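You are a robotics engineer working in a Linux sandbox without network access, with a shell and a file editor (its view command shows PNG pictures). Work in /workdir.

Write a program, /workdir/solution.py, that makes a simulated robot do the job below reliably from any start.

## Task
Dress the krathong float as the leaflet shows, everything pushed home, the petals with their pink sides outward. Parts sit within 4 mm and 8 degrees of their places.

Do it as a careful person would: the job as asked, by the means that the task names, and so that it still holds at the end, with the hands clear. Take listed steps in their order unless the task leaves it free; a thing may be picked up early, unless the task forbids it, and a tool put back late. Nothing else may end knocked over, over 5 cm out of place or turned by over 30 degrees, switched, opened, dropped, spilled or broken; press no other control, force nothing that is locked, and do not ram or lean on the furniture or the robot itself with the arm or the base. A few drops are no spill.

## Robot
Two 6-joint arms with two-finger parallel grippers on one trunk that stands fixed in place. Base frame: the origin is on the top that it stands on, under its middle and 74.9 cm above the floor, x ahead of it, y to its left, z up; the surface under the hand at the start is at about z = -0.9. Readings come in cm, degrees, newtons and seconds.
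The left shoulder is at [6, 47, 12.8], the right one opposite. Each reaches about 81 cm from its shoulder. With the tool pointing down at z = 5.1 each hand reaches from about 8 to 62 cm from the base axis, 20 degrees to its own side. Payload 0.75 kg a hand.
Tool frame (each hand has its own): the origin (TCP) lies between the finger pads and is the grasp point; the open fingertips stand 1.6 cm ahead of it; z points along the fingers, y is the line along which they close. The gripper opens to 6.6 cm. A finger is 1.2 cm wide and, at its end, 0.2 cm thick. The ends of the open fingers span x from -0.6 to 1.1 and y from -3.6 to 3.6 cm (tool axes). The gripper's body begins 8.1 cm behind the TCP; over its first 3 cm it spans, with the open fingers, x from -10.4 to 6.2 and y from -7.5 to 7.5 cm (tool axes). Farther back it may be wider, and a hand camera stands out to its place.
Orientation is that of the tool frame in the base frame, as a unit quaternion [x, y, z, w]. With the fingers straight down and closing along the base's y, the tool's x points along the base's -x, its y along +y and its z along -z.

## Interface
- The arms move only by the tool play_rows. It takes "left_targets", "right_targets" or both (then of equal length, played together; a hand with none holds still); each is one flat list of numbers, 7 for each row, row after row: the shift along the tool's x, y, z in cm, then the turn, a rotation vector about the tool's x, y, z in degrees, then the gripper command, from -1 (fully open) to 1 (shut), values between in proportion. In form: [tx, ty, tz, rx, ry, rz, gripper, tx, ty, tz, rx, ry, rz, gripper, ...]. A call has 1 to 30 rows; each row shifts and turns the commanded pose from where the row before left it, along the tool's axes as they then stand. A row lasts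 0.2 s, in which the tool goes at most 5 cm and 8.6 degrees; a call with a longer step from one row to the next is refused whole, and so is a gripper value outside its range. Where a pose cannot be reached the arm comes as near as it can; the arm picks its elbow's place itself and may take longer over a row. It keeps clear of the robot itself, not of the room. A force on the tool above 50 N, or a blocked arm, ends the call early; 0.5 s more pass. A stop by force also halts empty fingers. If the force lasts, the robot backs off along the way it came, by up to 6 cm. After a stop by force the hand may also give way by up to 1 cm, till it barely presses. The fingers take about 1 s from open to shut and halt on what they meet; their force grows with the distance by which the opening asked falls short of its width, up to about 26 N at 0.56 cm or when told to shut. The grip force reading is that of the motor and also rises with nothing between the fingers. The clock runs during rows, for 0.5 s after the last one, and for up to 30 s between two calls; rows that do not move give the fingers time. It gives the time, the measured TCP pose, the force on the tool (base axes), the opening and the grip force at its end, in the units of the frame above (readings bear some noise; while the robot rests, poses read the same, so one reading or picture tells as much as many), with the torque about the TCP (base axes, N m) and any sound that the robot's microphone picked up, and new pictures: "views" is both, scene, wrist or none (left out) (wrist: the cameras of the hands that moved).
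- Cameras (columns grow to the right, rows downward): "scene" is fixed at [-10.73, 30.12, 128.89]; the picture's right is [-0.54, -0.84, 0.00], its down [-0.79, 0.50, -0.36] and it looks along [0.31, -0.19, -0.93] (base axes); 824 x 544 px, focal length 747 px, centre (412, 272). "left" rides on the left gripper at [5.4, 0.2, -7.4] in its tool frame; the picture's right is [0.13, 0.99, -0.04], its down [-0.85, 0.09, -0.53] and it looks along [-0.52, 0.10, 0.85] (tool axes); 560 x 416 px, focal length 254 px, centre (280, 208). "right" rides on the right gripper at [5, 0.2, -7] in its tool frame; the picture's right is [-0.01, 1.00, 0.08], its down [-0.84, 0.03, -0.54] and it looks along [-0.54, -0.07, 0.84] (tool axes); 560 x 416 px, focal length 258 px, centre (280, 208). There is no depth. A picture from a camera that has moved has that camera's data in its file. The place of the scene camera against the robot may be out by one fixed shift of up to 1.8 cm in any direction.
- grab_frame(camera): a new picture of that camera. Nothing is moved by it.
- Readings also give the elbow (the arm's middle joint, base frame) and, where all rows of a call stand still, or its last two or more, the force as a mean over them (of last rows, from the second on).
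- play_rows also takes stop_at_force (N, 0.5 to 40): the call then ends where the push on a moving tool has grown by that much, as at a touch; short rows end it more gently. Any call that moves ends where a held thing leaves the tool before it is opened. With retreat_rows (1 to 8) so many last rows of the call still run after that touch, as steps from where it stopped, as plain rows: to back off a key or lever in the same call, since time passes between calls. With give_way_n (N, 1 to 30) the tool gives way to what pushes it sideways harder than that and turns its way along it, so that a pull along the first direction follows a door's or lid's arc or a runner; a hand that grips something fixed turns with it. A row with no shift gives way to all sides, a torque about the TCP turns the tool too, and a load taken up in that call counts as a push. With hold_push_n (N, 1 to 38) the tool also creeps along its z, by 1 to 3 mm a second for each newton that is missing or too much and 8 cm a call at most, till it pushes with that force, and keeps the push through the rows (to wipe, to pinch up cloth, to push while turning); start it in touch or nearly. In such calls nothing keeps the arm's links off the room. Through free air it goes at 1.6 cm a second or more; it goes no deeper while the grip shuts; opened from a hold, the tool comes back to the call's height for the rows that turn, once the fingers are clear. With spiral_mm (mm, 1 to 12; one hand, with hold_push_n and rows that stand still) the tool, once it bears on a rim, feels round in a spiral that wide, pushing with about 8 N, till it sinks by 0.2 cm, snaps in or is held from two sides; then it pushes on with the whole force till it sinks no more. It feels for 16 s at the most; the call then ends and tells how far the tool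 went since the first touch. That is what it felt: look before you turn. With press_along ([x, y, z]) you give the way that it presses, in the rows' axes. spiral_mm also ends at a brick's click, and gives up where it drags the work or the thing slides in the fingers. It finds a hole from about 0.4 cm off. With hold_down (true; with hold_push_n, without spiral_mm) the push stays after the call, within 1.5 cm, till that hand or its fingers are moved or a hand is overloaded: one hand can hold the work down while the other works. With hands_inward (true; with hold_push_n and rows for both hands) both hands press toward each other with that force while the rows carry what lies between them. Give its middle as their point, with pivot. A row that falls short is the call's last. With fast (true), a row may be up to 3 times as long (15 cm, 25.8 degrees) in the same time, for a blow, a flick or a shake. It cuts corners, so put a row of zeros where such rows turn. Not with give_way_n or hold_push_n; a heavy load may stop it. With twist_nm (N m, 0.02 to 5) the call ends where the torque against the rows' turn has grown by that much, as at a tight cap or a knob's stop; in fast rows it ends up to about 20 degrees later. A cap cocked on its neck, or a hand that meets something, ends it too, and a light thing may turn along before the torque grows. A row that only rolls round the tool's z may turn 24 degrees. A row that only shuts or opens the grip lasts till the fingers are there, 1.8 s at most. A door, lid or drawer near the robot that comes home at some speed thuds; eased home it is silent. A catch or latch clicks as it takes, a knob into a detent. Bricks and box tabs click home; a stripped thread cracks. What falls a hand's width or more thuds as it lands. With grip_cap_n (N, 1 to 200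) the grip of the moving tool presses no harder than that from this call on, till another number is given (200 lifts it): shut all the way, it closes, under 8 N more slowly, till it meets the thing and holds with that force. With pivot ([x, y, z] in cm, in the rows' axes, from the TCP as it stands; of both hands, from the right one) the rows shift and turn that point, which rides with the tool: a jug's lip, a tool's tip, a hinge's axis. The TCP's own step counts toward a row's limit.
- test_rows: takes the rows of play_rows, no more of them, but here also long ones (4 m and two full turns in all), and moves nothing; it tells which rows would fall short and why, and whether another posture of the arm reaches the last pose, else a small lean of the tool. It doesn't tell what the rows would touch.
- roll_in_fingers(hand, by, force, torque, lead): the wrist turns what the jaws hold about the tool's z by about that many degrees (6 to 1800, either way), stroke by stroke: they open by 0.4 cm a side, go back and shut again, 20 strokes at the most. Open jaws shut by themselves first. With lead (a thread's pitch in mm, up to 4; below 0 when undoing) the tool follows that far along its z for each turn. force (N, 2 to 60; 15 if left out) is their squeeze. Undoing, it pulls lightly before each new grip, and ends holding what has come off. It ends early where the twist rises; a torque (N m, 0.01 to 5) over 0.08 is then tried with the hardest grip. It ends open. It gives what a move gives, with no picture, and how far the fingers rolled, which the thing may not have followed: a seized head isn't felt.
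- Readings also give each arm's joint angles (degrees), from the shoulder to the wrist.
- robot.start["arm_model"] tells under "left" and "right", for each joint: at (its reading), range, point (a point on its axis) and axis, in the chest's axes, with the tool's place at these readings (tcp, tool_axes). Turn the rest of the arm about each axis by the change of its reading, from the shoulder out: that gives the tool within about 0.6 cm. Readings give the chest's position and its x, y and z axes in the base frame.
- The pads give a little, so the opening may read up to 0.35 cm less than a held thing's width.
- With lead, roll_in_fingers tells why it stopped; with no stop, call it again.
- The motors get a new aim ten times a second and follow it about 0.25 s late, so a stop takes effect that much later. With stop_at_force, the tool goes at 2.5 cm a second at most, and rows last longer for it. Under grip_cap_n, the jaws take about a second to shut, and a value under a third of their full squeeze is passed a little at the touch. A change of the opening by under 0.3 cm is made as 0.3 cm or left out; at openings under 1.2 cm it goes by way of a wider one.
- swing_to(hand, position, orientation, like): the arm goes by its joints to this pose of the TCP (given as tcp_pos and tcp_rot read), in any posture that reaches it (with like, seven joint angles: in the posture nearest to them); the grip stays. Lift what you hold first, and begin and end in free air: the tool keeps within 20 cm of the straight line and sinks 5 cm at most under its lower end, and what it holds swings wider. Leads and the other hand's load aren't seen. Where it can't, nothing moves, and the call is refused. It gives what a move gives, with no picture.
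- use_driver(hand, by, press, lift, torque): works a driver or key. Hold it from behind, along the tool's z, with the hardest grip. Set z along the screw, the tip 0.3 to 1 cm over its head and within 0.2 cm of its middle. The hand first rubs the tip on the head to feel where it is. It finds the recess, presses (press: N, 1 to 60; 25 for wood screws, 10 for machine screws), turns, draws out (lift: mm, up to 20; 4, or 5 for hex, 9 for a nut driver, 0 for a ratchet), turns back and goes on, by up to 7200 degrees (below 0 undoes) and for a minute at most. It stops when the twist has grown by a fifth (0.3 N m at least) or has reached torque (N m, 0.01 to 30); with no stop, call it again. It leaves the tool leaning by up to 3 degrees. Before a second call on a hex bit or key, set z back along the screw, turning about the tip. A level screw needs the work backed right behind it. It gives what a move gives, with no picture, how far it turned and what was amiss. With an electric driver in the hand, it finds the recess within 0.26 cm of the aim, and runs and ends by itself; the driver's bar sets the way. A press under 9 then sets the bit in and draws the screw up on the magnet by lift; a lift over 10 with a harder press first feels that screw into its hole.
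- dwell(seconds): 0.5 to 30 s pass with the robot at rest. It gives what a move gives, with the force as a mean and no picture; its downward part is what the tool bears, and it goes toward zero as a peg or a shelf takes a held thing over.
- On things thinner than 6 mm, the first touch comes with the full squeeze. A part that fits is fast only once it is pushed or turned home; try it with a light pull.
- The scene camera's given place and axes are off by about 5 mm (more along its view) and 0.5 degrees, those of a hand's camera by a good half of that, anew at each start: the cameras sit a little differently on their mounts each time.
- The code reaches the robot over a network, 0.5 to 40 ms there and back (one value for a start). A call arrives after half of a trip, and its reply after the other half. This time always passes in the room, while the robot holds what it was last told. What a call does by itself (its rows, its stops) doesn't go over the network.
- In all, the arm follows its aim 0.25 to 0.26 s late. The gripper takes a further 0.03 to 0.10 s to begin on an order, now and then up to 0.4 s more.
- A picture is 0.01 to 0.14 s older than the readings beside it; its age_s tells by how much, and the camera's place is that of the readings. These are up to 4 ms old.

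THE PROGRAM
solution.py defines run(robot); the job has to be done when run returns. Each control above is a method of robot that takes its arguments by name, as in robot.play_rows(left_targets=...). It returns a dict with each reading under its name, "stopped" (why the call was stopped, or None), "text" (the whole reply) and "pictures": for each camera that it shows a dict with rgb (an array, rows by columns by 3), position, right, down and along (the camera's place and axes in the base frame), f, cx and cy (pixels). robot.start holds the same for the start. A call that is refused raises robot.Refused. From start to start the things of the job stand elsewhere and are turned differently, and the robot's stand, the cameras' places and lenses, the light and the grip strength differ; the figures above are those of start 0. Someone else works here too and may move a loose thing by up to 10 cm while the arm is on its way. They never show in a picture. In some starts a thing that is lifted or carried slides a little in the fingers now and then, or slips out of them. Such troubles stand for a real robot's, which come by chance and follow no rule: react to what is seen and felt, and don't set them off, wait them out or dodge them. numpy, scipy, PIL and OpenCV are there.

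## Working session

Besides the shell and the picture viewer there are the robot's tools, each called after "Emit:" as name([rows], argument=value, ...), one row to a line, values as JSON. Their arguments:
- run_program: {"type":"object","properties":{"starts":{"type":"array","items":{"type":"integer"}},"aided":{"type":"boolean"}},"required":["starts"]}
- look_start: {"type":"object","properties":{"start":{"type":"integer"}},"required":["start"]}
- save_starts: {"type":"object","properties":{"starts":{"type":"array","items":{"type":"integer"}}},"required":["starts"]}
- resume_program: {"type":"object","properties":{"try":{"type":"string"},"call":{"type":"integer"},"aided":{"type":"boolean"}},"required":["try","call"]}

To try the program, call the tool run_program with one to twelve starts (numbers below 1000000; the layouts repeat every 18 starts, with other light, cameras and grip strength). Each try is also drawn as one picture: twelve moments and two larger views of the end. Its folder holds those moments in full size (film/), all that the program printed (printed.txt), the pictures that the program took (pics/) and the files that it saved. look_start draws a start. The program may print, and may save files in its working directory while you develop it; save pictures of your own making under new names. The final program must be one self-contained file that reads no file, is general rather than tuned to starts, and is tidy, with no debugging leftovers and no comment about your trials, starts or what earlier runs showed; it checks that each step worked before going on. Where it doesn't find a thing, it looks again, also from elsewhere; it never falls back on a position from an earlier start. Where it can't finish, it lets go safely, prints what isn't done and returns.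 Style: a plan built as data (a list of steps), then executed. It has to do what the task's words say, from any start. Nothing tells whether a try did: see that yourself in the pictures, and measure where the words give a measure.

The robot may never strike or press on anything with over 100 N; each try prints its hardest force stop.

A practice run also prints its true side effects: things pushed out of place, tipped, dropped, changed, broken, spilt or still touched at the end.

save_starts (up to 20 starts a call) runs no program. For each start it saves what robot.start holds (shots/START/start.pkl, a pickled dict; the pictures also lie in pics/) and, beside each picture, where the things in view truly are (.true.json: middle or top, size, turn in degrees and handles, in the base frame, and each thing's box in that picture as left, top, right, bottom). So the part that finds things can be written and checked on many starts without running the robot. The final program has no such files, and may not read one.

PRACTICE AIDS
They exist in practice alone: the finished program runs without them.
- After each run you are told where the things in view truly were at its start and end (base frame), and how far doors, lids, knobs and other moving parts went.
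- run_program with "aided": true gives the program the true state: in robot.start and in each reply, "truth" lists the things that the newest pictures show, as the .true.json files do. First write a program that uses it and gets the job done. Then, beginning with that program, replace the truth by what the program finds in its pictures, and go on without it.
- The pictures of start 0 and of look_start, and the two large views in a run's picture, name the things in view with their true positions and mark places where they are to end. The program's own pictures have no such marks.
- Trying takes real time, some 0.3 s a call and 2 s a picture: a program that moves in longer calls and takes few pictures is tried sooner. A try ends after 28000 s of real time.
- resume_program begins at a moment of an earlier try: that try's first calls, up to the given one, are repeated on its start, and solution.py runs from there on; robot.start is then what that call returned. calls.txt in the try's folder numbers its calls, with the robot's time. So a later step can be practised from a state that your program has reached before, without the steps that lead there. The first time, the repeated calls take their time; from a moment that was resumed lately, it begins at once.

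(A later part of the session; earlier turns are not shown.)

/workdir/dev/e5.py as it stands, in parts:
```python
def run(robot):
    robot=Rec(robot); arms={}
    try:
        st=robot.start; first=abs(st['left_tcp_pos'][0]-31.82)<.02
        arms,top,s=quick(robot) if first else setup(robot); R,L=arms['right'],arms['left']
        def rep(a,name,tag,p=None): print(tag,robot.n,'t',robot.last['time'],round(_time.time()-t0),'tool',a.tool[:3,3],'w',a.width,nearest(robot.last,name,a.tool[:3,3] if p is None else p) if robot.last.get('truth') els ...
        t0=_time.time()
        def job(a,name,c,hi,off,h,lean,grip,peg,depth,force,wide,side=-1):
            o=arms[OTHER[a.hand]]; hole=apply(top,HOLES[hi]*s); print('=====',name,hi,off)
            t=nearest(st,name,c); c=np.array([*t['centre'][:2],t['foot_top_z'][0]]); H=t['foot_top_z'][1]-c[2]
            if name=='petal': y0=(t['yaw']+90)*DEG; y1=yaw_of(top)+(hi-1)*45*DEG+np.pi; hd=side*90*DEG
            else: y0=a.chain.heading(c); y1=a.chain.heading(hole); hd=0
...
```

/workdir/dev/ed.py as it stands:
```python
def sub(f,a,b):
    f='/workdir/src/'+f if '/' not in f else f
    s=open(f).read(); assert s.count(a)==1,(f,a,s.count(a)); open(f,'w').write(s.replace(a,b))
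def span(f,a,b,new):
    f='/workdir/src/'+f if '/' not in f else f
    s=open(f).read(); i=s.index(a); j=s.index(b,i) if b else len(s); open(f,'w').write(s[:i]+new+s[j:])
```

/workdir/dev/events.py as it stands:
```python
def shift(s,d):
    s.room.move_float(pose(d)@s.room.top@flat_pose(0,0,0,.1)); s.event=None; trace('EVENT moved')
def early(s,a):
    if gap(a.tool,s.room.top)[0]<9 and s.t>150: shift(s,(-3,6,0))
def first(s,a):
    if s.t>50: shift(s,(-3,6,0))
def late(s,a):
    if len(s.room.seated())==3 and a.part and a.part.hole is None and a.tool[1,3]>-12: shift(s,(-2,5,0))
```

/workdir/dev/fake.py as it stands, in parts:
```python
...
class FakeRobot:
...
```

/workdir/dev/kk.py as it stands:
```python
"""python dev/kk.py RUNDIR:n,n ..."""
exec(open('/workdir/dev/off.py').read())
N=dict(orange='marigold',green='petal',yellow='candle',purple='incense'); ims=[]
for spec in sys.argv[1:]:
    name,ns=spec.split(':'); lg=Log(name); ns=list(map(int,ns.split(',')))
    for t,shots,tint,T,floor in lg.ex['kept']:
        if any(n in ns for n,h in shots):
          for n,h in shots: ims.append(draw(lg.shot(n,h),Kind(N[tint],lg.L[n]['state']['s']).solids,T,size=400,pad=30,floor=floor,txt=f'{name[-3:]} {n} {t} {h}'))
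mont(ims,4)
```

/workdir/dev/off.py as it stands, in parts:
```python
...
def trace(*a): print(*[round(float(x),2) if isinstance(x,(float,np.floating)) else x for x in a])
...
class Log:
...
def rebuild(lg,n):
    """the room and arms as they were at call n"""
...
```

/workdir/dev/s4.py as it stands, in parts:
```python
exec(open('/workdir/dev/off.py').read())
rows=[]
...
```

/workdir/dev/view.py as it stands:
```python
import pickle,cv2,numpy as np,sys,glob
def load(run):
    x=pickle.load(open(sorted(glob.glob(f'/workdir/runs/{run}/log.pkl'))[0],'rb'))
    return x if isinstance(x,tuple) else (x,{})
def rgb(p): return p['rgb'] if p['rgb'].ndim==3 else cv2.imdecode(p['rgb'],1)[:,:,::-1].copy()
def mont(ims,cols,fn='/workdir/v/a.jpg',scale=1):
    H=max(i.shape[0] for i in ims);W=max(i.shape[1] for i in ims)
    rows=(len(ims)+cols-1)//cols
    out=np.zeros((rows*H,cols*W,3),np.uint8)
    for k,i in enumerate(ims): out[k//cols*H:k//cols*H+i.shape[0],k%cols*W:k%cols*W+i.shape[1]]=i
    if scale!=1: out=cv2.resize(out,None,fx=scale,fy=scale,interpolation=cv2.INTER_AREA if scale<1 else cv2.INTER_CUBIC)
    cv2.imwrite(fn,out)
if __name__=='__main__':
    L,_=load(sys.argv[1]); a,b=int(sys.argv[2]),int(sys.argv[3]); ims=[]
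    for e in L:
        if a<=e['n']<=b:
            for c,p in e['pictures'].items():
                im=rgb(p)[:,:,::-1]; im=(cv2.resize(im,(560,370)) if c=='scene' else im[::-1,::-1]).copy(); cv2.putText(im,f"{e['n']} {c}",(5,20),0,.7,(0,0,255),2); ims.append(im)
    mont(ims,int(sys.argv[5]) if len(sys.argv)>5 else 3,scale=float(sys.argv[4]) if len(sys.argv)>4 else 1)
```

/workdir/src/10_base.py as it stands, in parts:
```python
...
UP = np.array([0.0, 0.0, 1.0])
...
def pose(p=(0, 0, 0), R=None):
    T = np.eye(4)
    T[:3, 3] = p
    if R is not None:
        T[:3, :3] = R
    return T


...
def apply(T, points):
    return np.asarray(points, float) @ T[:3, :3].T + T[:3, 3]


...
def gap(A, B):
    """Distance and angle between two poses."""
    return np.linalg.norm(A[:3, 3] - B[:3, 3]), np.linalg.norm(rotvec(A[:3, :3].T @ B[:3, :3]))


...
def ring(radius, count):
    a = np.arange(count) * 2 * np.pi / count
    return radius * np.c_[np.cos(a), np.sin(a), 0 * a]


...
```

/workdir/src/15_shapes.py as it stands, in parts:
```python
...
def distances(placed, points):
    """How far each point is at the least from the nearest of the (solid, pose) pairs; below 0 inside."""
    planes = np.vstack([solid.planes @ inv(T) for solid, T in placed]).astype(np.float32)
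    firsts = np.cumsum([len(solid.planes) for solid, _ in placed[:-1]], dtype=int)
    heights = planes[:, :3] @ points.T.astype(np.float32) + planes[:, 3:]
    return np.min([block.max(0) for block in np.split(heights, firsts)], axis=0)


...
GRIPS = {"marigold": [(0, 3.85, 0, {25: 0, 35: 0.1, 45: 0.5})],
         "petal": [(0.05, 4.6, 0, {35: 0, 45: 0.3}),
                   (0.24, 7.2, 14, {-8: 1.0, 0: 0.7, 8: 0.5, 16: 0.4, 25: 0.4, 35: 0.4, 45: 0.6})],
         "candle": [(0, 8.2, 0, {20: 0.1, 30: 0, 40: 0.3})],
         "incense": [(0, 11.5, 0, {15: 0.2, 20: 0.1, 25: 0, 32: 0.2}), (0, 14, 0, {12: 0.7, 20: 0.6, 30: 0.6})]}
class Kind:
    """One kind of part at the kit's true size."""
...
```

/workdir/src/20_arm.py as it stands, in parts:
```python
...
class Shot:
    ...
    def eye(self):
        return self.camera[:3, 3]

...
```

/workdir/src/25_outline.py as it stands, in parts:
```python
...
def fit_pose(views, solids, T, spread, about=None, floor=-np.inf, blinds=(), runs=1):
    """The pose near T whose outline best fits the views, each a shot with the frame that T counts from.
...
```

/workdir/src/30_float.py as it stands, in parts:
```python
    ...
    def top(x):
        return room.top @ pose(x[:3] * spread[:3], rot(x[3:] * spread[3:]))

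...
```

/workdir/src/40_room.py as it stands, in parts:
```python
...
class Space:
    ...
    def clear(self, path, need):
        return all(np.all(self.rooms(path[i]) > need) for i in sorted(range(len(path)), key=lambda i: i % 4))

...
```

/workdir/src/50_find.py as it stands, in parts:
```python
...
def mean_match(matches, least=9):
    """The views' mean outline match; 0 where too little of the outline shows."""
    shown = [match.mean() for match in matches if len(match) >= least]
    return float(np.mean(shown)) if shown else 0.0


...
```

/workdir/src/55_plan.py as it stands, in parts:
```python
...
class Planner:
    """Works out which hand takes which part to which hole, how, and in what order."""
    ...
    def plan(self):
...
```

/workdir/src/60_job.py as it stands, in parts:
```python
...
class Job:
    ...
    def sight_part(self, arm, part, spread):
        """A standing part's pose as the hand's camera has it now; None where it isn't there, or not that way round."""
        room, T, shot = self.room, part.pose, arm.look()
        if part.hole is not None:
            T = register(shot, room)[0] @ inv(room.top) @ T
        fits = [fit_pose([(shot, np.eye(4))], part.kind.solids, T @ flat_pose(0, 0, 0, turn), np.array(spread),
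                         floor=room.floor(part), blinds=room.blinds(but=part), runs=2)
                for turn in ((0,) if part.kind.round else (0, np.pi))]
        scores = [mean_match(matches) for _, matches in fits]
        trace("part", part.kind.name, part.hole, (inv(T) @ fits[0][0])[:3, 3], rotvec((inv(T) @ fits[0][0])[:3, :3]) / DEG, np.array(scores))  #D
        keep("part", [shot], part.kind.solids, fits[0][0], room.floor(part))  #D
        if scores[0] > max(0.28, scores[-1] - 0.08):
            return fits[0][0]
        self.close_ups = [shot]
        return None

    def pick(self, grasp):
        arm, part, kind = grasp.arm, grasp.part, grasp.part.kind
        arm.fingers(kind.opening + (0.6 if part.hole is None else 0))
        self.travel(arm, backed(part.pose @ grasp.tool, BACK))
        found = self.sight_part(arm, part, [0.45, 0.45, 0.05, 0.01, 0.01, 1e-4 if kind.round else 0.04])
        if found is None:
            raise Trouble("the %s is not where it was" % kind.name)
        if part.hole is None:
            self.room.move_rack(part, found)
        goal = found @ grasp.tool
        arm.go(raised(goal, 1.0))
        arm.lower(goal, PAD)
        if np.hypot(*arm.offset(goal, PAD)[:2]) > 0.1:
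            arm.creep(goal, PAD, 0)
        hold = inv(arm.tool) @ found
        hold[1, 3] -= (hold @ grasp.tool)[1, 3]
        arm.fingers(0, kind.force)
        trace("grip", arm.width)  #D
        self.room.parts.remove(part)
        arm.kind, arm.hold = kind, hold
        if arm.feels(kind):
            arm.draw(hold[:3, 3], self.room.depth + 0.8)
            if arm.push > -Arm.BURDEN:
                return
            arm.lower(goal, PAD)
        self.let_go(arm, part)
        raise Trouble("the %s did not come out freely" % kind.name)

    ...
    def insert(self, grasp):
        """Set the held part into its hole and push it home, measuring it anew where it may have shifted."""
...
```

View /workdir/v/a.jpg

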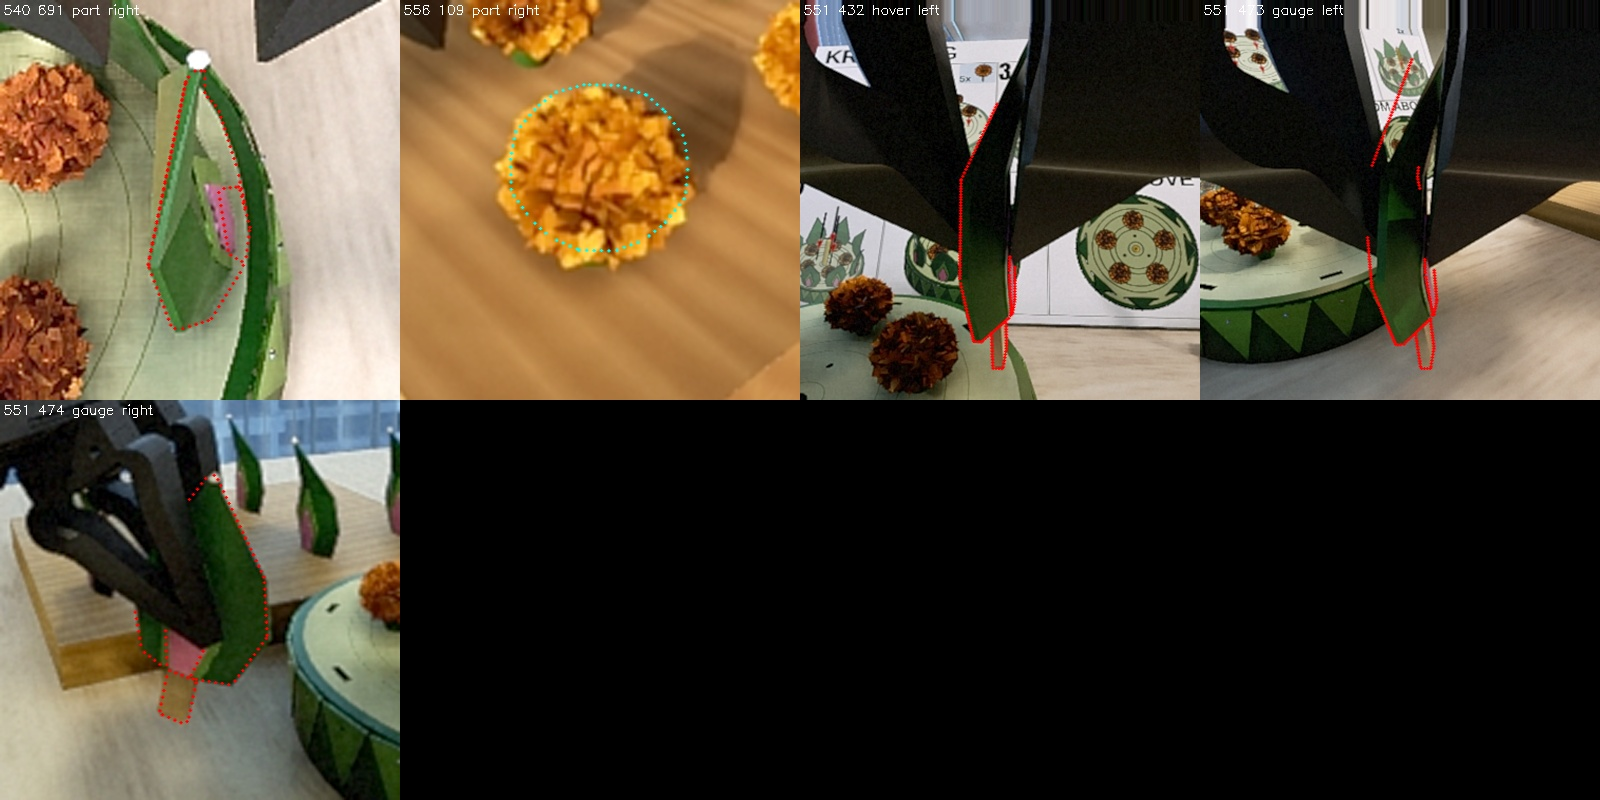

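```bash
cd /workdir && awk '$1>=1165 && $1<=1200' runs/018_start555/trace.txt | cut -c1-130; awk '($1>=970 && $1<=974) || ($1>=997 && $1<=1006) || ($1>=1117 && $1<=1121) || ($1>=1149 && $1<=1153)' runs/018_start555/trace.txt | cut -c1-100; sed -i 's/size=400,pad=30/size=330,pad=30/; s/mont(ims,4)/mont(ims,5)/' dev/kk.py; python dev/kk.py 018_start555:953,962,966,974,986,1001,1107,1112,1121,1153
```

```text
1165 1810 gauge petal [ 0.06 -1.8   7.9 ] [-0.08  0.12  0.02] [-0.6  -1.41 -1.35] [0.57 0.74] 0.54 1
1170 1823 hover [ 0.04 -0.03  0.01] [0.55 0.73] 0.54
1170 1823 register [14  3  0 15 16] [-0.21  0.14 -0.04  0.01 -0.    0.33] 0.17
1170 1823 shift [-0.1   0.05]
1171 1824 creep -0.51 [ 0.14 -0.08  1.95] [ 2.  -1.1  5. ] 0.54
1172 1824 creep -0.53 [ 0.03 -0.07  1.41] [ 1.2 -1.9  4.2] 0.54
1173 1825 creep -0.53 [-0.03  0.02  0.83] [-0.8  0.7  2.1] 0.54
1174 1826 creep -0.48 [0.02 0.01 0.46] [ 1.9 -0.8  3.3] 0.54
1175 1826 creep -0.35 [-0.06  0.13  0.02] [ 1.7 -1.5  3.1] 0.54
1176 1827 creep -0.35 [ 0.03  0.05 -0.22] [ 2.2 -1.4  3.1] 0.54
1177 1828 creep -0.35 [ 0.09 -0.01 -0.53] [ 3.  -1.7  4.1] 0.54
1178 1829 creep -0.35 [ 0.06  0.05 -0.9 ] [ 2.6 -1.5  4.4] 0.54
1179 1830 entered [-0.04  0.   -0.06] [  1.44   0.58 152.  ]
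1180 1830 creep -0.35 [ 0.02  0.03 -1.27] [ 3.7 -1.9  3.5] 0.54
1181 1831 creep -0.35 [ 0.02  0.03 -1.6 ] [ 3.6 -0.4  4.5] 0.54
1182 1832 creep -0.35 [ 0.02  0.01 -1.91] [ 3.5 -1.5  4.7] 0.54
1183 1833 creep -0.35 [ 0.02 -0.3  -1.97] [ 5.  -4.3  8.8] 0.54
1183 1833 SUNK petal 3 8 1.97
1184 1833 creep 0.42 [-0.   -0.03 -0.  ] [1.7 0.3 6.2] 0.54
1185 1834 creep 0.25 [0.01 0.23 0.02] [-0.5  4.2  3.7] 0.54
1185 1834 STEP release
1188 1839 register [14  0 15 16] [ 0.12  0.01 -0.    0.   -0.   -0.04] 0.1
1188 1839 part petal 3 [0.03 0.03 0.05] [-0.86 -0.44  2.46] [0.49 0.32]
1188 1839 STEP pick
1191 1846 part candle None [-0.38 -0.16  0.01] [0.14 0.05 0.  ] [0.46]
1193 1849 creep -0.64 [0.03 0.08 0.58] [0.8 1.3 4.8] 2.88
1194 1849 creep -0.58 [0.05 0.09 0.02] [0.1 0.7 4.5] 2.88
1195 1850 creep 0 [0.06 0.09 0.01] [0.4 1.3 4.5] 2.88
1196 1852 grip 0.99
1197 1853 creep 0.65 [-0.32 -0.16 -0.01] [-1.2 -1.  -3. ] 0.99
1198 1853 creep 0.65 [-0.37 -0.22  0.24] [-1.4  0.4 -4.1] 0.99
1199 1854 creep 0.65 [-0.29 -0.14  0.49] [ 0.  -0.5 -6.3] 0.99
1200 1855 creep 0.65 [-0.19 -0.12  0.93] [ 1.2 -0.6 -6.9] 0.99
970 1559 creep -0.58 [ 0.01 -0.05  0.41] [ 2.1 -1.3  3.9] 0.6
971 1560 creep -0.35 [-0.11  0.07 -0.06] [ 1.7 -2.7  4.1] 0.6
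972 1560 creep -0.35 [ 0.1  -0.06 -0.36] [ 2.3 -2.   4.6] 0.6
973 1561 creep -0.35 [ 0.09  0.   -0.69] [ 1.8 -1.7  4.2] 0.6
974 1562 entered [1.2  0.19 0.11] [ 11.99   0.4  122.  ]
974 1562 MISS petal 3 1 0.7
997 1597 creep -0.35 [ 0.02  0.06 -0.06] [-1.7  1.4  2.7] 0.57
998 1598 creep -0.35 [ 0.08 -0.   -0.16] [ 1.6 -1.7  5.1] 0.57
999 1598 creep -0.35 [ 0.09 -0.27 -0.32] [ 2.6 -1.6  3.8] 0.57
1000 1599 creep -0.35 [-0.24  0.22 -1.17] [ 1.8 -1.5  4.9] 0.57
1001 1600 entered [0.62 0.5  0.03] [ 11.25   0.4  123.  ]
1002 1601 creep -0.35 [ 0.07 -0.05 -1.33] [ 1.9 -1.3  4.7] 0.57
1003 1601 creep -0.35 [ 0.    0.01 -1.68] [ 1.9 -1.1  4.1] 0.57
1004 1602 creep -0.35 [ 0.01 -0.07 -2.08] [ 1.5 -1.5  5.1] 0.57
1005 1603 creep -0.35 [ 0.11 -0.   -2.4 ] [ 3.2 -1.4  4.5] 0.57
1006 1604 creep -0.35 [ 0.08  0.09 -2.71] [ 3.3 -2.5  4.6] 0.57
1006 1604 MISS petal 3 2 2.71
1117 1747 creep -0.35 [-0.13  0.06 -0.12] [ 2.1 -2.5  4.6] 0.54
1118 1748 creep -0.35 [-0.05  0.   -0.3 ] [ 2.  -0.6  5.4] 0.54
1119 1749 creep -0.35 [-0.03 -0.06 -0.61] [ 1.1 -1.9  5.7] 0.54
1120 1749 creep -0.35 [-0.   -0.06 -0.93] [ 1.8 -1.6  4.5] 0.54
1121 1750 entered [0.7  0.74 0.19] [  7.3    0.31 118.  ]
1121 1750 MISS petal 3 6 0.93
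1149 1790 creep -0.35 [ 0.08 -0.04  0.19] [ 0.9 -0.9  3.2] 0.54
1150 1791 creep -0.35 [ 0.08 -0.05 -0.13] [ 3.1 -2.8  5.4] 0.54
1151 1791 creep -0.35 [ 0.09 -0.08 -0.44] [ 2.  -1.8  4.8] 0.54
1152 1792 creep -0.35 [-0.08  0.02 -0.78] [ 0.8 -3.   4.3] 0.54
1153 1793 entered [-1.37  0.04  0.16] [ 10.57   0.35 114.  ]
1153 1793 MISS petal 3 7 0.88
```

View /workdir/v/a.jpg

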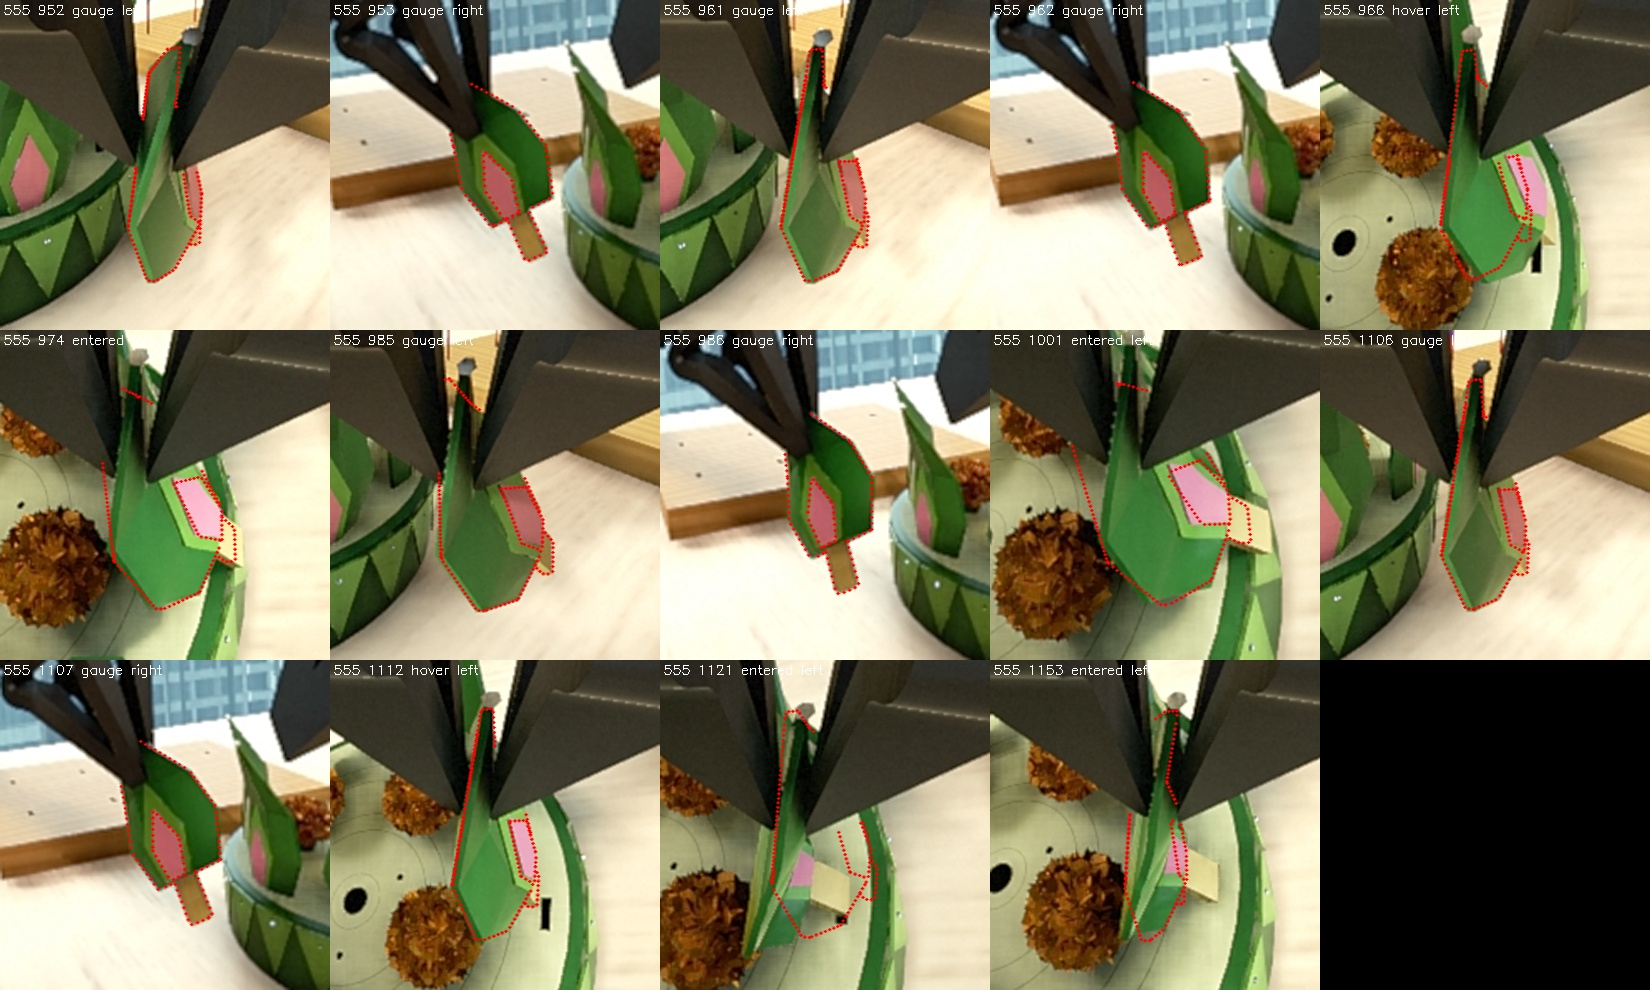

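```bash
cd /workdir && python - <<'EOF'
import sys; sys.path.insert(0,'/workdir/dev')
from view import *
L,_=load('018_start555'); ims=[]
for n in (952,957,961,966,985,1001,1101,1112,1121,1153):
    im=rgb(L[n]['pictures']['left'])[::-1,::-1,::-1][90:330,240:360]; im=cv2.resize((255*(im/255.)**.7).astype(np.uint8),None,fx=2.6,fy=2.6,interpolation=cv2.INTER_CUBIC); cv2.putText(im,str(n),(3,18),0,.7,(0,0,255),2); ims.append(im)
mont(ims,5)
for e in L[940:968]: print(e['n'],round(e['time']),e['left_tcp_pos'],e['left_contact_force'],e['left_grip_width'],e['left_grasp_force'])
EOF
python dev/s4.py 018
```

```text
940 1505 [18.27, 27.75, 8.11] [-0.5, -1.4, 5.0] 2.67 0.1
941 1505 [18.37, 27.71, 7.61] [-0.5, -1.8, 5.2] 2.67 0.1
942 1506 [18.41, 27.67, 7.14] [0.0, -1.9, 5.1] 2.67 0.1
943 1508 [18.45, 27.72, 7.06] [-0.2, -0.3, 6.0] 0.78 20.6
944 1509 [18.4, 28.03, 7.09] [-1.1, -0.1, -5.2] 0.78 20.9
945 1509 [18.46, 27.92, 7.5] [-0.3, 2.0, -6.6] 0.78 20.9
946 1510 [18.48, 27.8, 7.93] [0.4, -0.2, -6.5] 0.78 19.8
947 1511 [18.52, 27.73, 8.59] [0.8, -0.1, -8.3] 0.78 20.4
948 1512 [18.6, 27.53, 9.35] [0.8, -0.6, -7.0] 0.78 20.4
949 1512 [18.53, 27.65, 10.02] [0.5, -0.5, -6.7] 0.78 20.3
950 1514 [18.47, 27.8, 13.11] [0.2, -1.7, -6.9] 0.78 21.0
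951 1518 [22.71, -2.35, 9.91] [-2.2, 10.6, -0.9] 0.78 20.1
952 1519 [22.72, -2.39, 9.91] [-2.4, 10.3, 0.9] 0.78 20.5
953 1520 [22.72, -2.39, 9.91] [-1.7, 9.6, 1.3] 0.78 20.5
954 1524 [22.63, -2.61, 24.84] [0.0, 0.7, -6.0] 0.78 20.3
955 1530 [37.38, 6.0, 15.21] [-7.1, 7.4, -1.9] 0.6 24.3
956 1531 [37.56, 5.9, 13.27] [1.0, -2.6, 4.3] 0.6 24.3
957 1532 [37.57, 5.89, 13.23] [1.5, -1.9, 4.9] 0.6 24.2
958 1534 [37.52, 6.04, 15.71] [-0.6, 1.1, -3.9] 0.6 24.0
959 1540 [22.55, -2.57, 22.62] [3.5, -12.9, 4.2] 0.6 24.2
960 1542 [22.38, -2.71, 10.45] [0.6, -1.2, 4.8] 0.6 23.8
961 1543 [22.39, -2.71, 10.41] [0.7, -2.7, 5.0] 0.6 23.3
962 1544 [22.39, -2.71, 10.41] [0.1, -2.8, 4.2] 0.6 23.6
963 1548 [22.43, -2.77, 24.87] [0.0, 2.3, -6.7] 0.6 23.2
964 1554 [37.72, 6.25, 15.7] [0.2, -0.6, 2.3] 0.6 23.6
965 1555 [37.51, 6.24, 13.59] [1.1, -1.1, 3.9] 0.6 23.3
966 1556 [37.49, 6.22, 13.51] [2.1, 0.0, 4.0] 0.6 24.1
967 1557 [37.49, 6.09, 13.05] [1.0, -1.6, 4.3] 0.6 23.3
0 30 40 47 pre [ 0.2  -0.01  0.05 -0.04  4.6  34.73] post [ 0.46  0.11  0.   -0.08  4.44 35.16  0.78] sd [1.07 0.62 0.04 0.2  0.11 0.73 0.01]
0 40 60 5 pre [ 0.16  0.07  0.05 -0.07  4.6  44.89] post [-0.43 -0.39 -0.02 -0.34  4.35 44.98  0.77] sd [1.36 0.94 0.06 0.27 0.04 0.86 0.  ]
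1 -20 4 3 pre [14.07  0.23  0.23  0.04  7.15 -0.32] post [12.72 -0.3   0.24 -0.02  7.08 -1.08  0.77] sd [1.85 0.15 0.07 0.04 0.18 0.79 0.08]
1 4 12 6 pre [14.19  0.11  0.23  0.01  7.16  5.14] post [10.4  -0.51  0.14  0.04  7.05  5.9   0.8 ] sd [3.46 0.8  0.11 0.13 0.14 6.81 0.04]
1 12 20 44 pre [14.01  0.08  0.23 -0.03  7.19 15.97] post [ 9.13 -0.72  0.12 -0.03  7.02 16.13  0.82] sd [2.81 1.01 0.08 0.1  0.17 1.45 0.02]
1 20 30 12 pre [13.98 -0.07  0.24 -0.02  7.19 24.87] post [ 9.48 -0.68  0.13 -0.04  7.13 25.68  0.81] sd [2.38 0.74 0.08 0.11 0.13 1.03 0.02]
1 30 40 4 pre [13.77 -0.12  0.23 -0.05  7.15 35.04] post [ 9.6  -0.53  0.18 -0.09  7.04 35.38  0.82] sd [3.34 0.69 0.08 0.11 0.26 2.11 0.02]
6.65 9 [4.11 4.94 8.4 ] [-0.67 -0.4  -0.01] 0.8417386488710502
6.8 8 [ 5.18  6.83 10.69] [-1.15 -0.11  0.23] 0.8303253046779407
6.95 29 [ 7.62  8.45 12.19] [-1.35 -0.52  0.07] 0.8154504931411164
7.1 15 [ 9.72 12.78 13.7 ] [-1.5  -0.79  0.16] 0.8051751002903098
7.25 6 [ 8.14 11.93 15.06] [-1.63 -0.43 -0.23] 0.7651271931116946
7.4 2 [ 7.96  9.43 10.9 ] [-1.05 -0.62 -0.2 ] 0.7949245953478558
```

View /workdir/v/a.jpg

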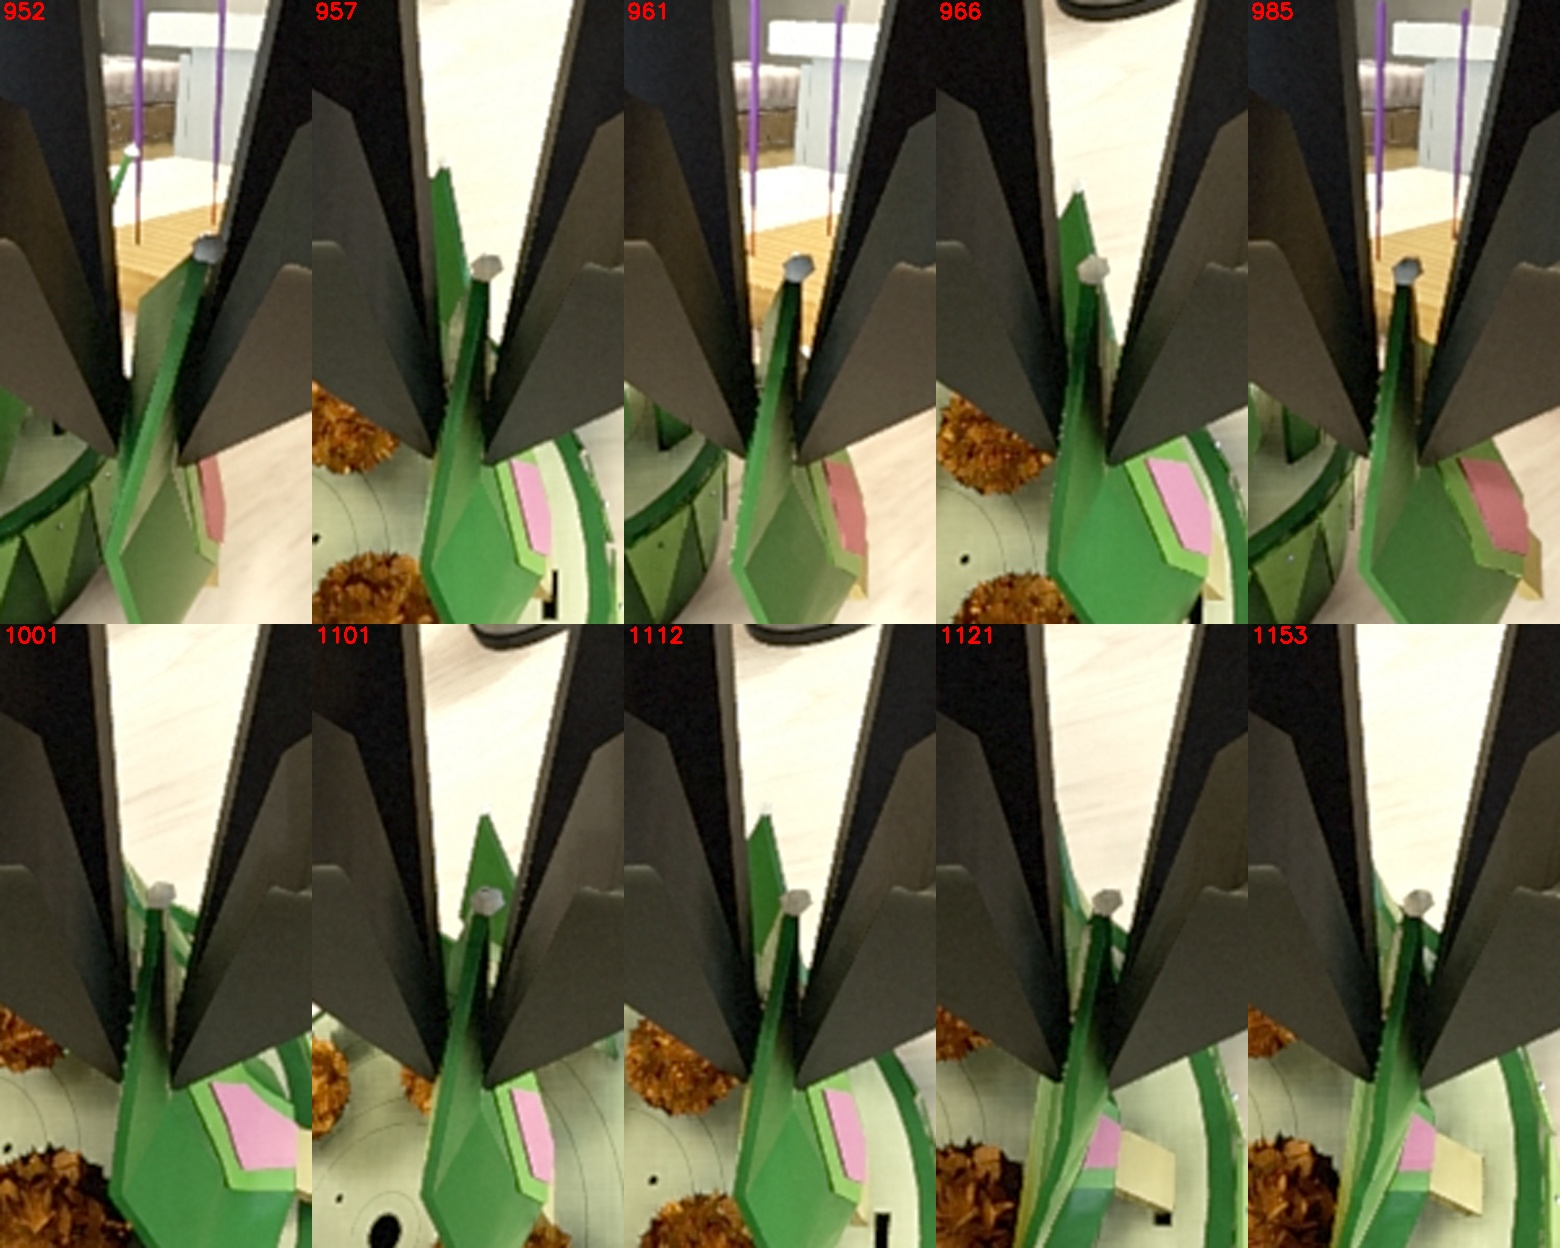

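```bash
cd /workdir && grep "part marigold None" runs/018_start556/trace.txt | cut -c1-100; cat > dev/s5.py <<'EOF'
import sys,glob,re,numpy as np,collections
def arrs(l): return [np.array(a.split(),float) for a in re.findall(r'\[([-\d. e]+)\]',l)]
C=collections.defaultdict(list)
for run in sys.argv[1:]:
  for f in sorted(glob.glob(f'/workdir/runs/{run}_start*/trace.txt')):
    for l in open(f):
        w=l.split()
        if len(w)<3: continue
        if w[2]=='grip': first=True; n=0; g=0
        if w[2]=='gauge':
            g+=1
            if first: first=False; key=w[3],w[3]=='petal' and np.linalg.norm(arrs(l)[0])>5.9
        if w[2]=='MISS': n+=1
        if w[2]=='SUNK': C[key].append((n,g))
for k,v in sorted(C.items()): v=np.array(v); print(k,len(v),'misses',np.bincount(v[:,0]),'gauges',np.bincount(v[:,1]))
EOF
python dev/s5.py 017 018; ls dev; cat dev/p1.py 2>/dev/null | head -30
```

```text
109 301 part marigold None [ 0.22 -0.15 -0.08] [0.06 0.2  0.  ] [0.26]
139 399 part marigold None [ 0.05  0.03 -0.02] [-0.21  0.2   0.  ] [0.34]
182 451 part marigold None [-0.11 -0.21  0.01] [ 0.42  0.22 -0.  ] [0.47]
223 499 part marigold None [-0.04 -0.24  0.09] [ 0.11 -0.02  0.  ] [0.38]
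295 582 part marigold None [-0.31 -0.44  0.06] [-0.03  0.17 -0.  ] [0.49]
343 638 part marigold None [-0.07 -0.14  0.08] [ 0.03  0.04 -0.  ] [0.52]
('candle', False) 23 misses [20  2  0  0  0  1] gauges [ 0 20  2  0  0  0  1]
('incense', False) 69 misses [56 10  2  1] gauges [ 0 52 13  2  1  1]
('marigold', False) 120 misses [116   4] gauges [  0 116   4]
('petal', np.False_) 99 misses [90  7  0  1  1] gauges [ 0 90  7  2]
('petal', np.True_) 136 misses [127   6   1   0   1   0   1] gauges [  0 127   6   1   0   1   0   0   1]
a1.py
a10.py
a11.py
a12.py
a13.py
a14.py
a15.py
a16.py
a17.py
a18.py
a2.py
a3.py
a4.py
a5.py
a6.py
a7.py
a8.py
a9.py
b1.py
b10.py
b11.py
b12.py
b13.py
b14.py
b15.py
b16.py
b2.py
b3.py
b4.py
b5.py
b6.py
b7.py
b8.py
b9.py
c1.py
c2.py
c3.py
common.py
d1.py
d2.py
d3.py
d4.py
d5.py
e1.py
e2.py
e3.py
e4.py
e5.py
e6.py
e7.py
e8.py
ed.py
ends.py
events.py
f1.py
f2.py
f3.py
f4.py
f5.py
fake.py
fl.py
g1.py
g2.py
g3.py
g4.py
h1.py
h2.py
hook.py
id_005_start0.pkl
id_005_start14.pkl
k2.py
kept.py
kin.py
kk.py
off.py
pics.py
probe_lib.py
rec.py
s1.py
s2.py
s3.py
s4.py
s5.py
show.py
st.sh
sum.sh
truth.py
view.py
w1.py
```

```bash
cd /workdir && cat > dev/e9.py <<'EOF'
exec(open('/workdir/dev/off.py').read())
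import collections; S=collections.defaultdict(list); rng=np.random.default_rng(0); N=dict(orange='marigold',green='petal',yellow='candle',purple='incense')
for d in sorted(glob.glob('/workdir/runs/018_start*')):
    lg=Log(d.split('/')[-1])
    for t,shots,tint,T,floor in lg.ex['kept']:
        n,h=shots[0]; st=lg.L[n]['state']
        if t=='part' and st['step']=='pick':
            shot=lg.shot(n,h); kind=Kind(N[tint],st['s']); a=rng.uniform(0,6.3); P=pose((4*np.cos(a),4*np.sin(a),0))@T
            F,m=fit_pose([(shot,np.eye(4))],kind.solids,P,np.array([.45,.45,.05,.01,.01,.02]),floor=floor,runs=2)
            if gap(F,T)[0]>1: S[kind.name].append(mean_match(m))
for k,v in S.items(): print(k,len(v),np.percentile(v,[25,50,75,90,100]))
EOF
python dev/e9.py &
cat > dev/p1.py <<'EOF'
"""planner feasibility with shifted floats"""
exec(open('/workdir/dev/fake.py').read().split("if __name__")[0])
import collections
costs=[]
def trace(*a):
    if a[0]=='stage': costs.append(a[2])
for n in map(int,sys.argv[1].split(',')):
    r=FakeRobot(n); room=r.room; top=room.top; arms=list(r.arms.values()); arms[0].partner,arms[1].partner=arms[1],arms[0]; rng=np.random.default_rng(n); out=[]
    for k in range(3):
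        while True:
            a=rng.uniform(0,6.3); d=rng.uniform(4,10)*(k>0); room.top=pose((d*np.cos(a),d*np.sin(a),0))@top
            if k==0 or distances([(room.fixtures[f],np.eye(4)) for f in('left','right','ahead')],apply(room.top,ring(10*room.scale,24))-UP*3.5).min()>0: break
            if rng.random()<.003: room.top=top; break
        res=[]
        for g in [(0.24,7.2,14),(0.2,7.05,11)]:
            GRIPS['petal'][1]=(*g,GRIPS['petal'][1][3]); room.kinds['petal'].grips=Kind('petal',room.scale).grips; costs.clear()
            try: Planner(room,arms).plan(); res.append(round(sum(costs),1))
            except Trouble as t: res.append(str(t)[-8:])
        out.append((room.top[:2,3].round().tolist(),res))
    print(n,out,flush=True)
EOF
python dev/p1.py 0,1,2,3,4,5,6,7,8,9,10,11,12,13,14,15,16,17; wait
```

```text
marigold 54 [0.09 0.12 0.15 0.21 0.61]
petal 87 [0.06 0.09 0.21 0.28 0.63]
candle 12 [0.11 0.13 0.19 0.31 0.43]
incense 23 [0.07 0.11 0.52 0.63 0.77]
0 [([36.0, 1.0], [43.8, 43.6]), ([27.0, -2.0], [42.4, 42.1]), ([38.0, -3.0], [45.0, 44.7])]
1 [([37.0, 0.0], [50.9, 50.7]), ([29.0, 4.0], [44.7, 44.6]), ([31.0, 4.0], [45.4, 45.3])]
2 [([34.0, -2.0], [48.4, 47.0]), ([33.0, 6.0], [47.4, 47.2]), ([30.0, -4.0], [46.3, 46.1])]
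3 [([39.0, -3.0], [45.5, 45.6]), ([32.0, -0.0], [43.2, 43.2]), ([43.0, 4.0], ['ry petal', 'ry petal'])]
4 [([39.0, -3.0], [57.3, 56.5]), ([43.0, -4.0], ['ry petal', 'ry petal']), ([34.0, -7.0], [56.3, 56.3])]
5 [([35.0, -5.0], [48.4, 47.4]), ([29.0, -5.0], [46.6, 46.5]), ([39.0, -3.0], [53.5, 53.3])]
6 [([39.0, -3.0], [48.9, 48.3]), ([35.0, 1.0], [46.8, 46.0]), ([47.0, -4.0], ['ry petal', 'ry petal'])]
7 [([36.0, -2.0], [49.0, 49.0]), ([39.0, -5.0], [56.5, 56.2]), ([35.0, 3.0], [48.4, 48.4])]
8 [([39.0, -2.0], [51.5, 51.1]), ([35.0, 6.0], [52.8, 51.9]), ([36.0, 1.0], [50.8, 50.6])]
9 [([37.0, -3.0], [54.3, 54.3]), ([30.0, -8.0], [54.5, 53.3]), ([40.0, -5.0], [62.1, 62.6])]
10 [([33.0, -6.0], [46.5, 45.9]), ([36.0, -10.0], [49.9, 50.3]), ([29.0, -6.0], [44.7, 44.6])]
11 [([35.0, -7.0], [50.2, 50.0]), ([32.0, -9.0], [51.7, 51.5]), ([31.0, -1.0], [48.0, 47.9])]
12 [([36.0, -3.0], [48.3, 48.5]), ([37.0, 5.0], ['ry petal', 'ry petal']), ([43.0, 3.0], ['ry petal', 'ry petal'])]
13 [([40.0, -2.0], [46.5, 46.8]), ([42.0, -7.0], ['ry petal', 'ry petal']), ([38.0, 6.0], [48.5, 48.2])]
Still running in the background as job /tmp/bash_jobs.1000/4480fb877e06 (pid 9855).
```

```bash
cd /workdir; cat /tmp/bash_jobs.1000/4480fb877e06/rc; tail -5 /tmp/bash_jobs.1000/4480fb877e06/stdout
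```

```text
0
13 [([40.0, -2.0], [46.5, 46.8]), ([42.0, -7.0], ['ry petal', 'ry petal']), ([38.0, 6.0], [48.5, 48.2])]
14 [([35.0, 2.0], [50.5, 49.7]), ([27.0, -1.0], [46.0, 45.3]), ([35.0, -3.0], [50.9, 50.2])]
15 [([40.0, -7.0], [50.2, 50.0]), ([37.0, -3.0], [46.0, 45.7]), ([36.0, -9.0], [46.0, 45.7])]
16 [([41.0, -2.0], [65.6, 65.1]), ([50.0, -0.0], ['ry petal', 'ry petal']), ([43.0, -5.0], [65.9, 66.0])]
17 [([36.0, 2.0], [42.1, 42.1]), ([31.0, -0.0], [41.0, 40.6]), ([38.0, 8.0], [53.0, 52.7])]
```

```bash
cd /workdir && python - <<'EOF'
import sys; sys.path.insert(0,'/workdir/dev')
from ed import *
sub('15_shapes.py','(0.24, 7.2, 14, {','(0.2, 7.05, 11, {')
J='60_job.py'
sub(J,'''        found = self.sight_part(arm, part, [0.45, 0.45, 0.05, 0.01, 0.01, 1e-4 if kind.round else 0.04])
''','''        slack = 0.45 if part.hole is None else 0.2
        found = self.sight_part(arm, part, [slack, slack, 0.05, 0.01, 0.01, 1e-4 if kind.round else 0.02])
''')
sub(J,'max(0.28, scores[-1] - 0.08)','max(0.24 if part.hole is None and part.kind.round else 0.28, scores[-1] - 0.08)')
EOF
cat > dev/p2.py <<'EOF'
"""planner feasibility with shifted floats in real rooms"""
import os; os.environ['OMP_NUM_THREADS']=os.environ['OPENBLAS_NUM_THREADS']='1'
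exec(open('/workdir/dev/off.py').read())
costs=[]
def trace(*a):
    if a[0]=='stage': costs.append(a[2])
def real(name):
    lg=Log(name); n=[e['n'] for e in lg.L if e.get('state',{}).get('step')=='refine_arms'][0]; return rebuild(lg,n)
def shifts(room,seed,count):
    rng=np.random.default_rng(seed); top=room.top; out=[]
    for _ in range(3000):
        a=rng.uniform(0,6.3); d=rng.uniform(4,10); T=pose((d*np.cos(a),d*np.sin(a),0))@top
        g=[distances([(room.fixtures[f],np.eye(4))],apply(T,np.vstack([ring(10*room.scale,60),ring(7,20)]))-UP*3.6).min() for f in('left','right','ahead')]
        if min(g)>-.3: out.append((T,np.array(g)))
        if len(out)==count: break
    return out
def cost(room,arms):
    costs.clear()
    try: Planner(room,arms).plan(); return round(sum(costs),1)
    except Trouble as t: return str(t)[-8:]
if __name__=='__main__':
  for name in sys.argv[1:]:
    room,arms=real(name); top=room.top
    for T,g in shifts(room,int(name[-3:]),4):
        room.top=T; print(name,top[:2,3].round(),(T-top)[:2,3].round(1),g.round(1),cost(room,arms),flush=True)
EOF
python dev/p2.py 018_start{540,543,544,545,546,547,548,551,553} > /tmp/a.txt & python dev/p2.py 018_start{555,556,557} 017_start{361,362,369,370,372,374} > /tmp/b.txt; wait; cat /tmp/a.txt /tmp/b.txt | grep -c .; cat /tmp/a.txt /tmp/b.txt | grep -E "[a-z]$|[6-9][0-9]\.[0-9]$"; grep -E " cal |locate" runs/017_start372/trace.txt runs/018_start551/trace.txt | cut -c1-100
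```

```text
72
018_start543 [38. -3.] [4.1 3.5] [ 5.1  9.  -0.3] ry petal
018_start545 [35. -5.] [ 4.2 -1.5] [12.9  1.7 -0.3] ry petal
018_start546 [39. -3.] [ 0.7 -7. ] [15.3  0.5  3.8] ry petal
018_start547 [36. -2.] [ 3.8 -3.1] [12.1  2.2  1.1] ry petal
018_start551 [35. -7.] [ 5.2 -1.1] [9.5 3.1 0.2] ry petal
018_start553 [40. -2.] [-1.9 -7.6] [17.4 -0.1  5.2] 60.4
018_start553 [40. -2.] [3.5 5.8] [ 4.3 11.8 -0.1] ry petal
018_start555 [39. -7.] [8.2 1.4] [ 8.7  4.8 -0.1] marigold
018_start555 [39. -7.] [8.3 4.4] [ 5.7  7.8 -0.1] marigold
018_start555 [39. -7.] [2.6 7.6] [ 2.2 11.7 -0.1] ry petal
018_start556 [40. -1.] [-0.5 -4.8] [14.1 -0.3  2. ] ry petal
018_start556 [40. -1.] [3.3 2.6] [ 6.4  5.3 -0.3] ry petal
018_start556 [40. -1.] [ 7.  -5.3] [14.1 -0.3 -0.3] ry petal
018_start556 [40. -1.] [1.4 4.3] [4.8 6.9 1. ] ry petal
018_start557 [36.  3.] [ 2.7 -5.7] [13.6  1.1 -0.2] ry petal
018_start557 [36.  3.] [7.9 3.8] [ 3.5 10.7 -0.2] ry petal
017_start362 [35. -3.] [4.8 5.9] [ 4.2  9.2 -0.2] ry petal
017_start362 [35. -3.] [ 6.1 -7.2] [17.4 -0.2 -0.2] ry petal
017_start369 [37. -3.] [ 2. -6.] [15.   0.7  2. ] 62.7
017_start370 [33. -6.] [5.7 5.1] [ 3.4 11.7 -0.2] ry petal
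017_start372 [36. -3.] [-2.3 -7.5] [16.3 -0.2  5.6] ry petal
017_start372 [36. -3.] [ 8.1 -2.1] [10.3  4.7 -0.2] ry petal
017_start374 [35.  2.] [5.3 5.1] [ 2.6 11.2 -0.2] ry petal
017_start374 [35.  2.] [-0.9  9.7] [-0.2 16.2  4.6] 60.2
017_start374 [35.  2.] [ 6.6 -7.3] [15.1 -0.2 -0.2] ry petal
runs/017_start372/trace.txt:45 106 cal [36.23 -3.03  3.62] 1.7 96.24 0.12 16 [2.4, 1.4]
runs/017_start372/trace.txt:118 305 cal [31.66  1.5   3.46] 1.44 96.31 0.15 16 [2.3, 1.5]
runs/017_start372/trace.txt:184 491 cal [31.62  1.47  3.57] 1.53 96.59 0.22 36 [2.0, 1.7]
runs/017_start372/trace.txt:1185 1832 locate [31.35  2.36  3.57] 0.0 0.0 0.41
runs/018_start551/trace.txt:44 103 cal [35.34 -7.34  2.94] -7.62 98.36 0.14 16 [1.4, 1.8]
runs/018_start551/trace.txt:113 298 cal [39.84  1.39  3.23] -7.82 98.57 0.15 16 [1.5, 1.8]
runs/018_start551/trace.txt:177 476 cal [39.99  1.46  3.03] -7.66 97.72 0.18 35 [1.7, 2.0]
runs/018_start551/trace.txt:482 894 locate [39.86  1.41  3.03] 0.0 15.55 0.55
runs/018_start551/trace.txt:1247 1905 locate [40.01  1.45  3.03] 0.0 0.0 0.39
```

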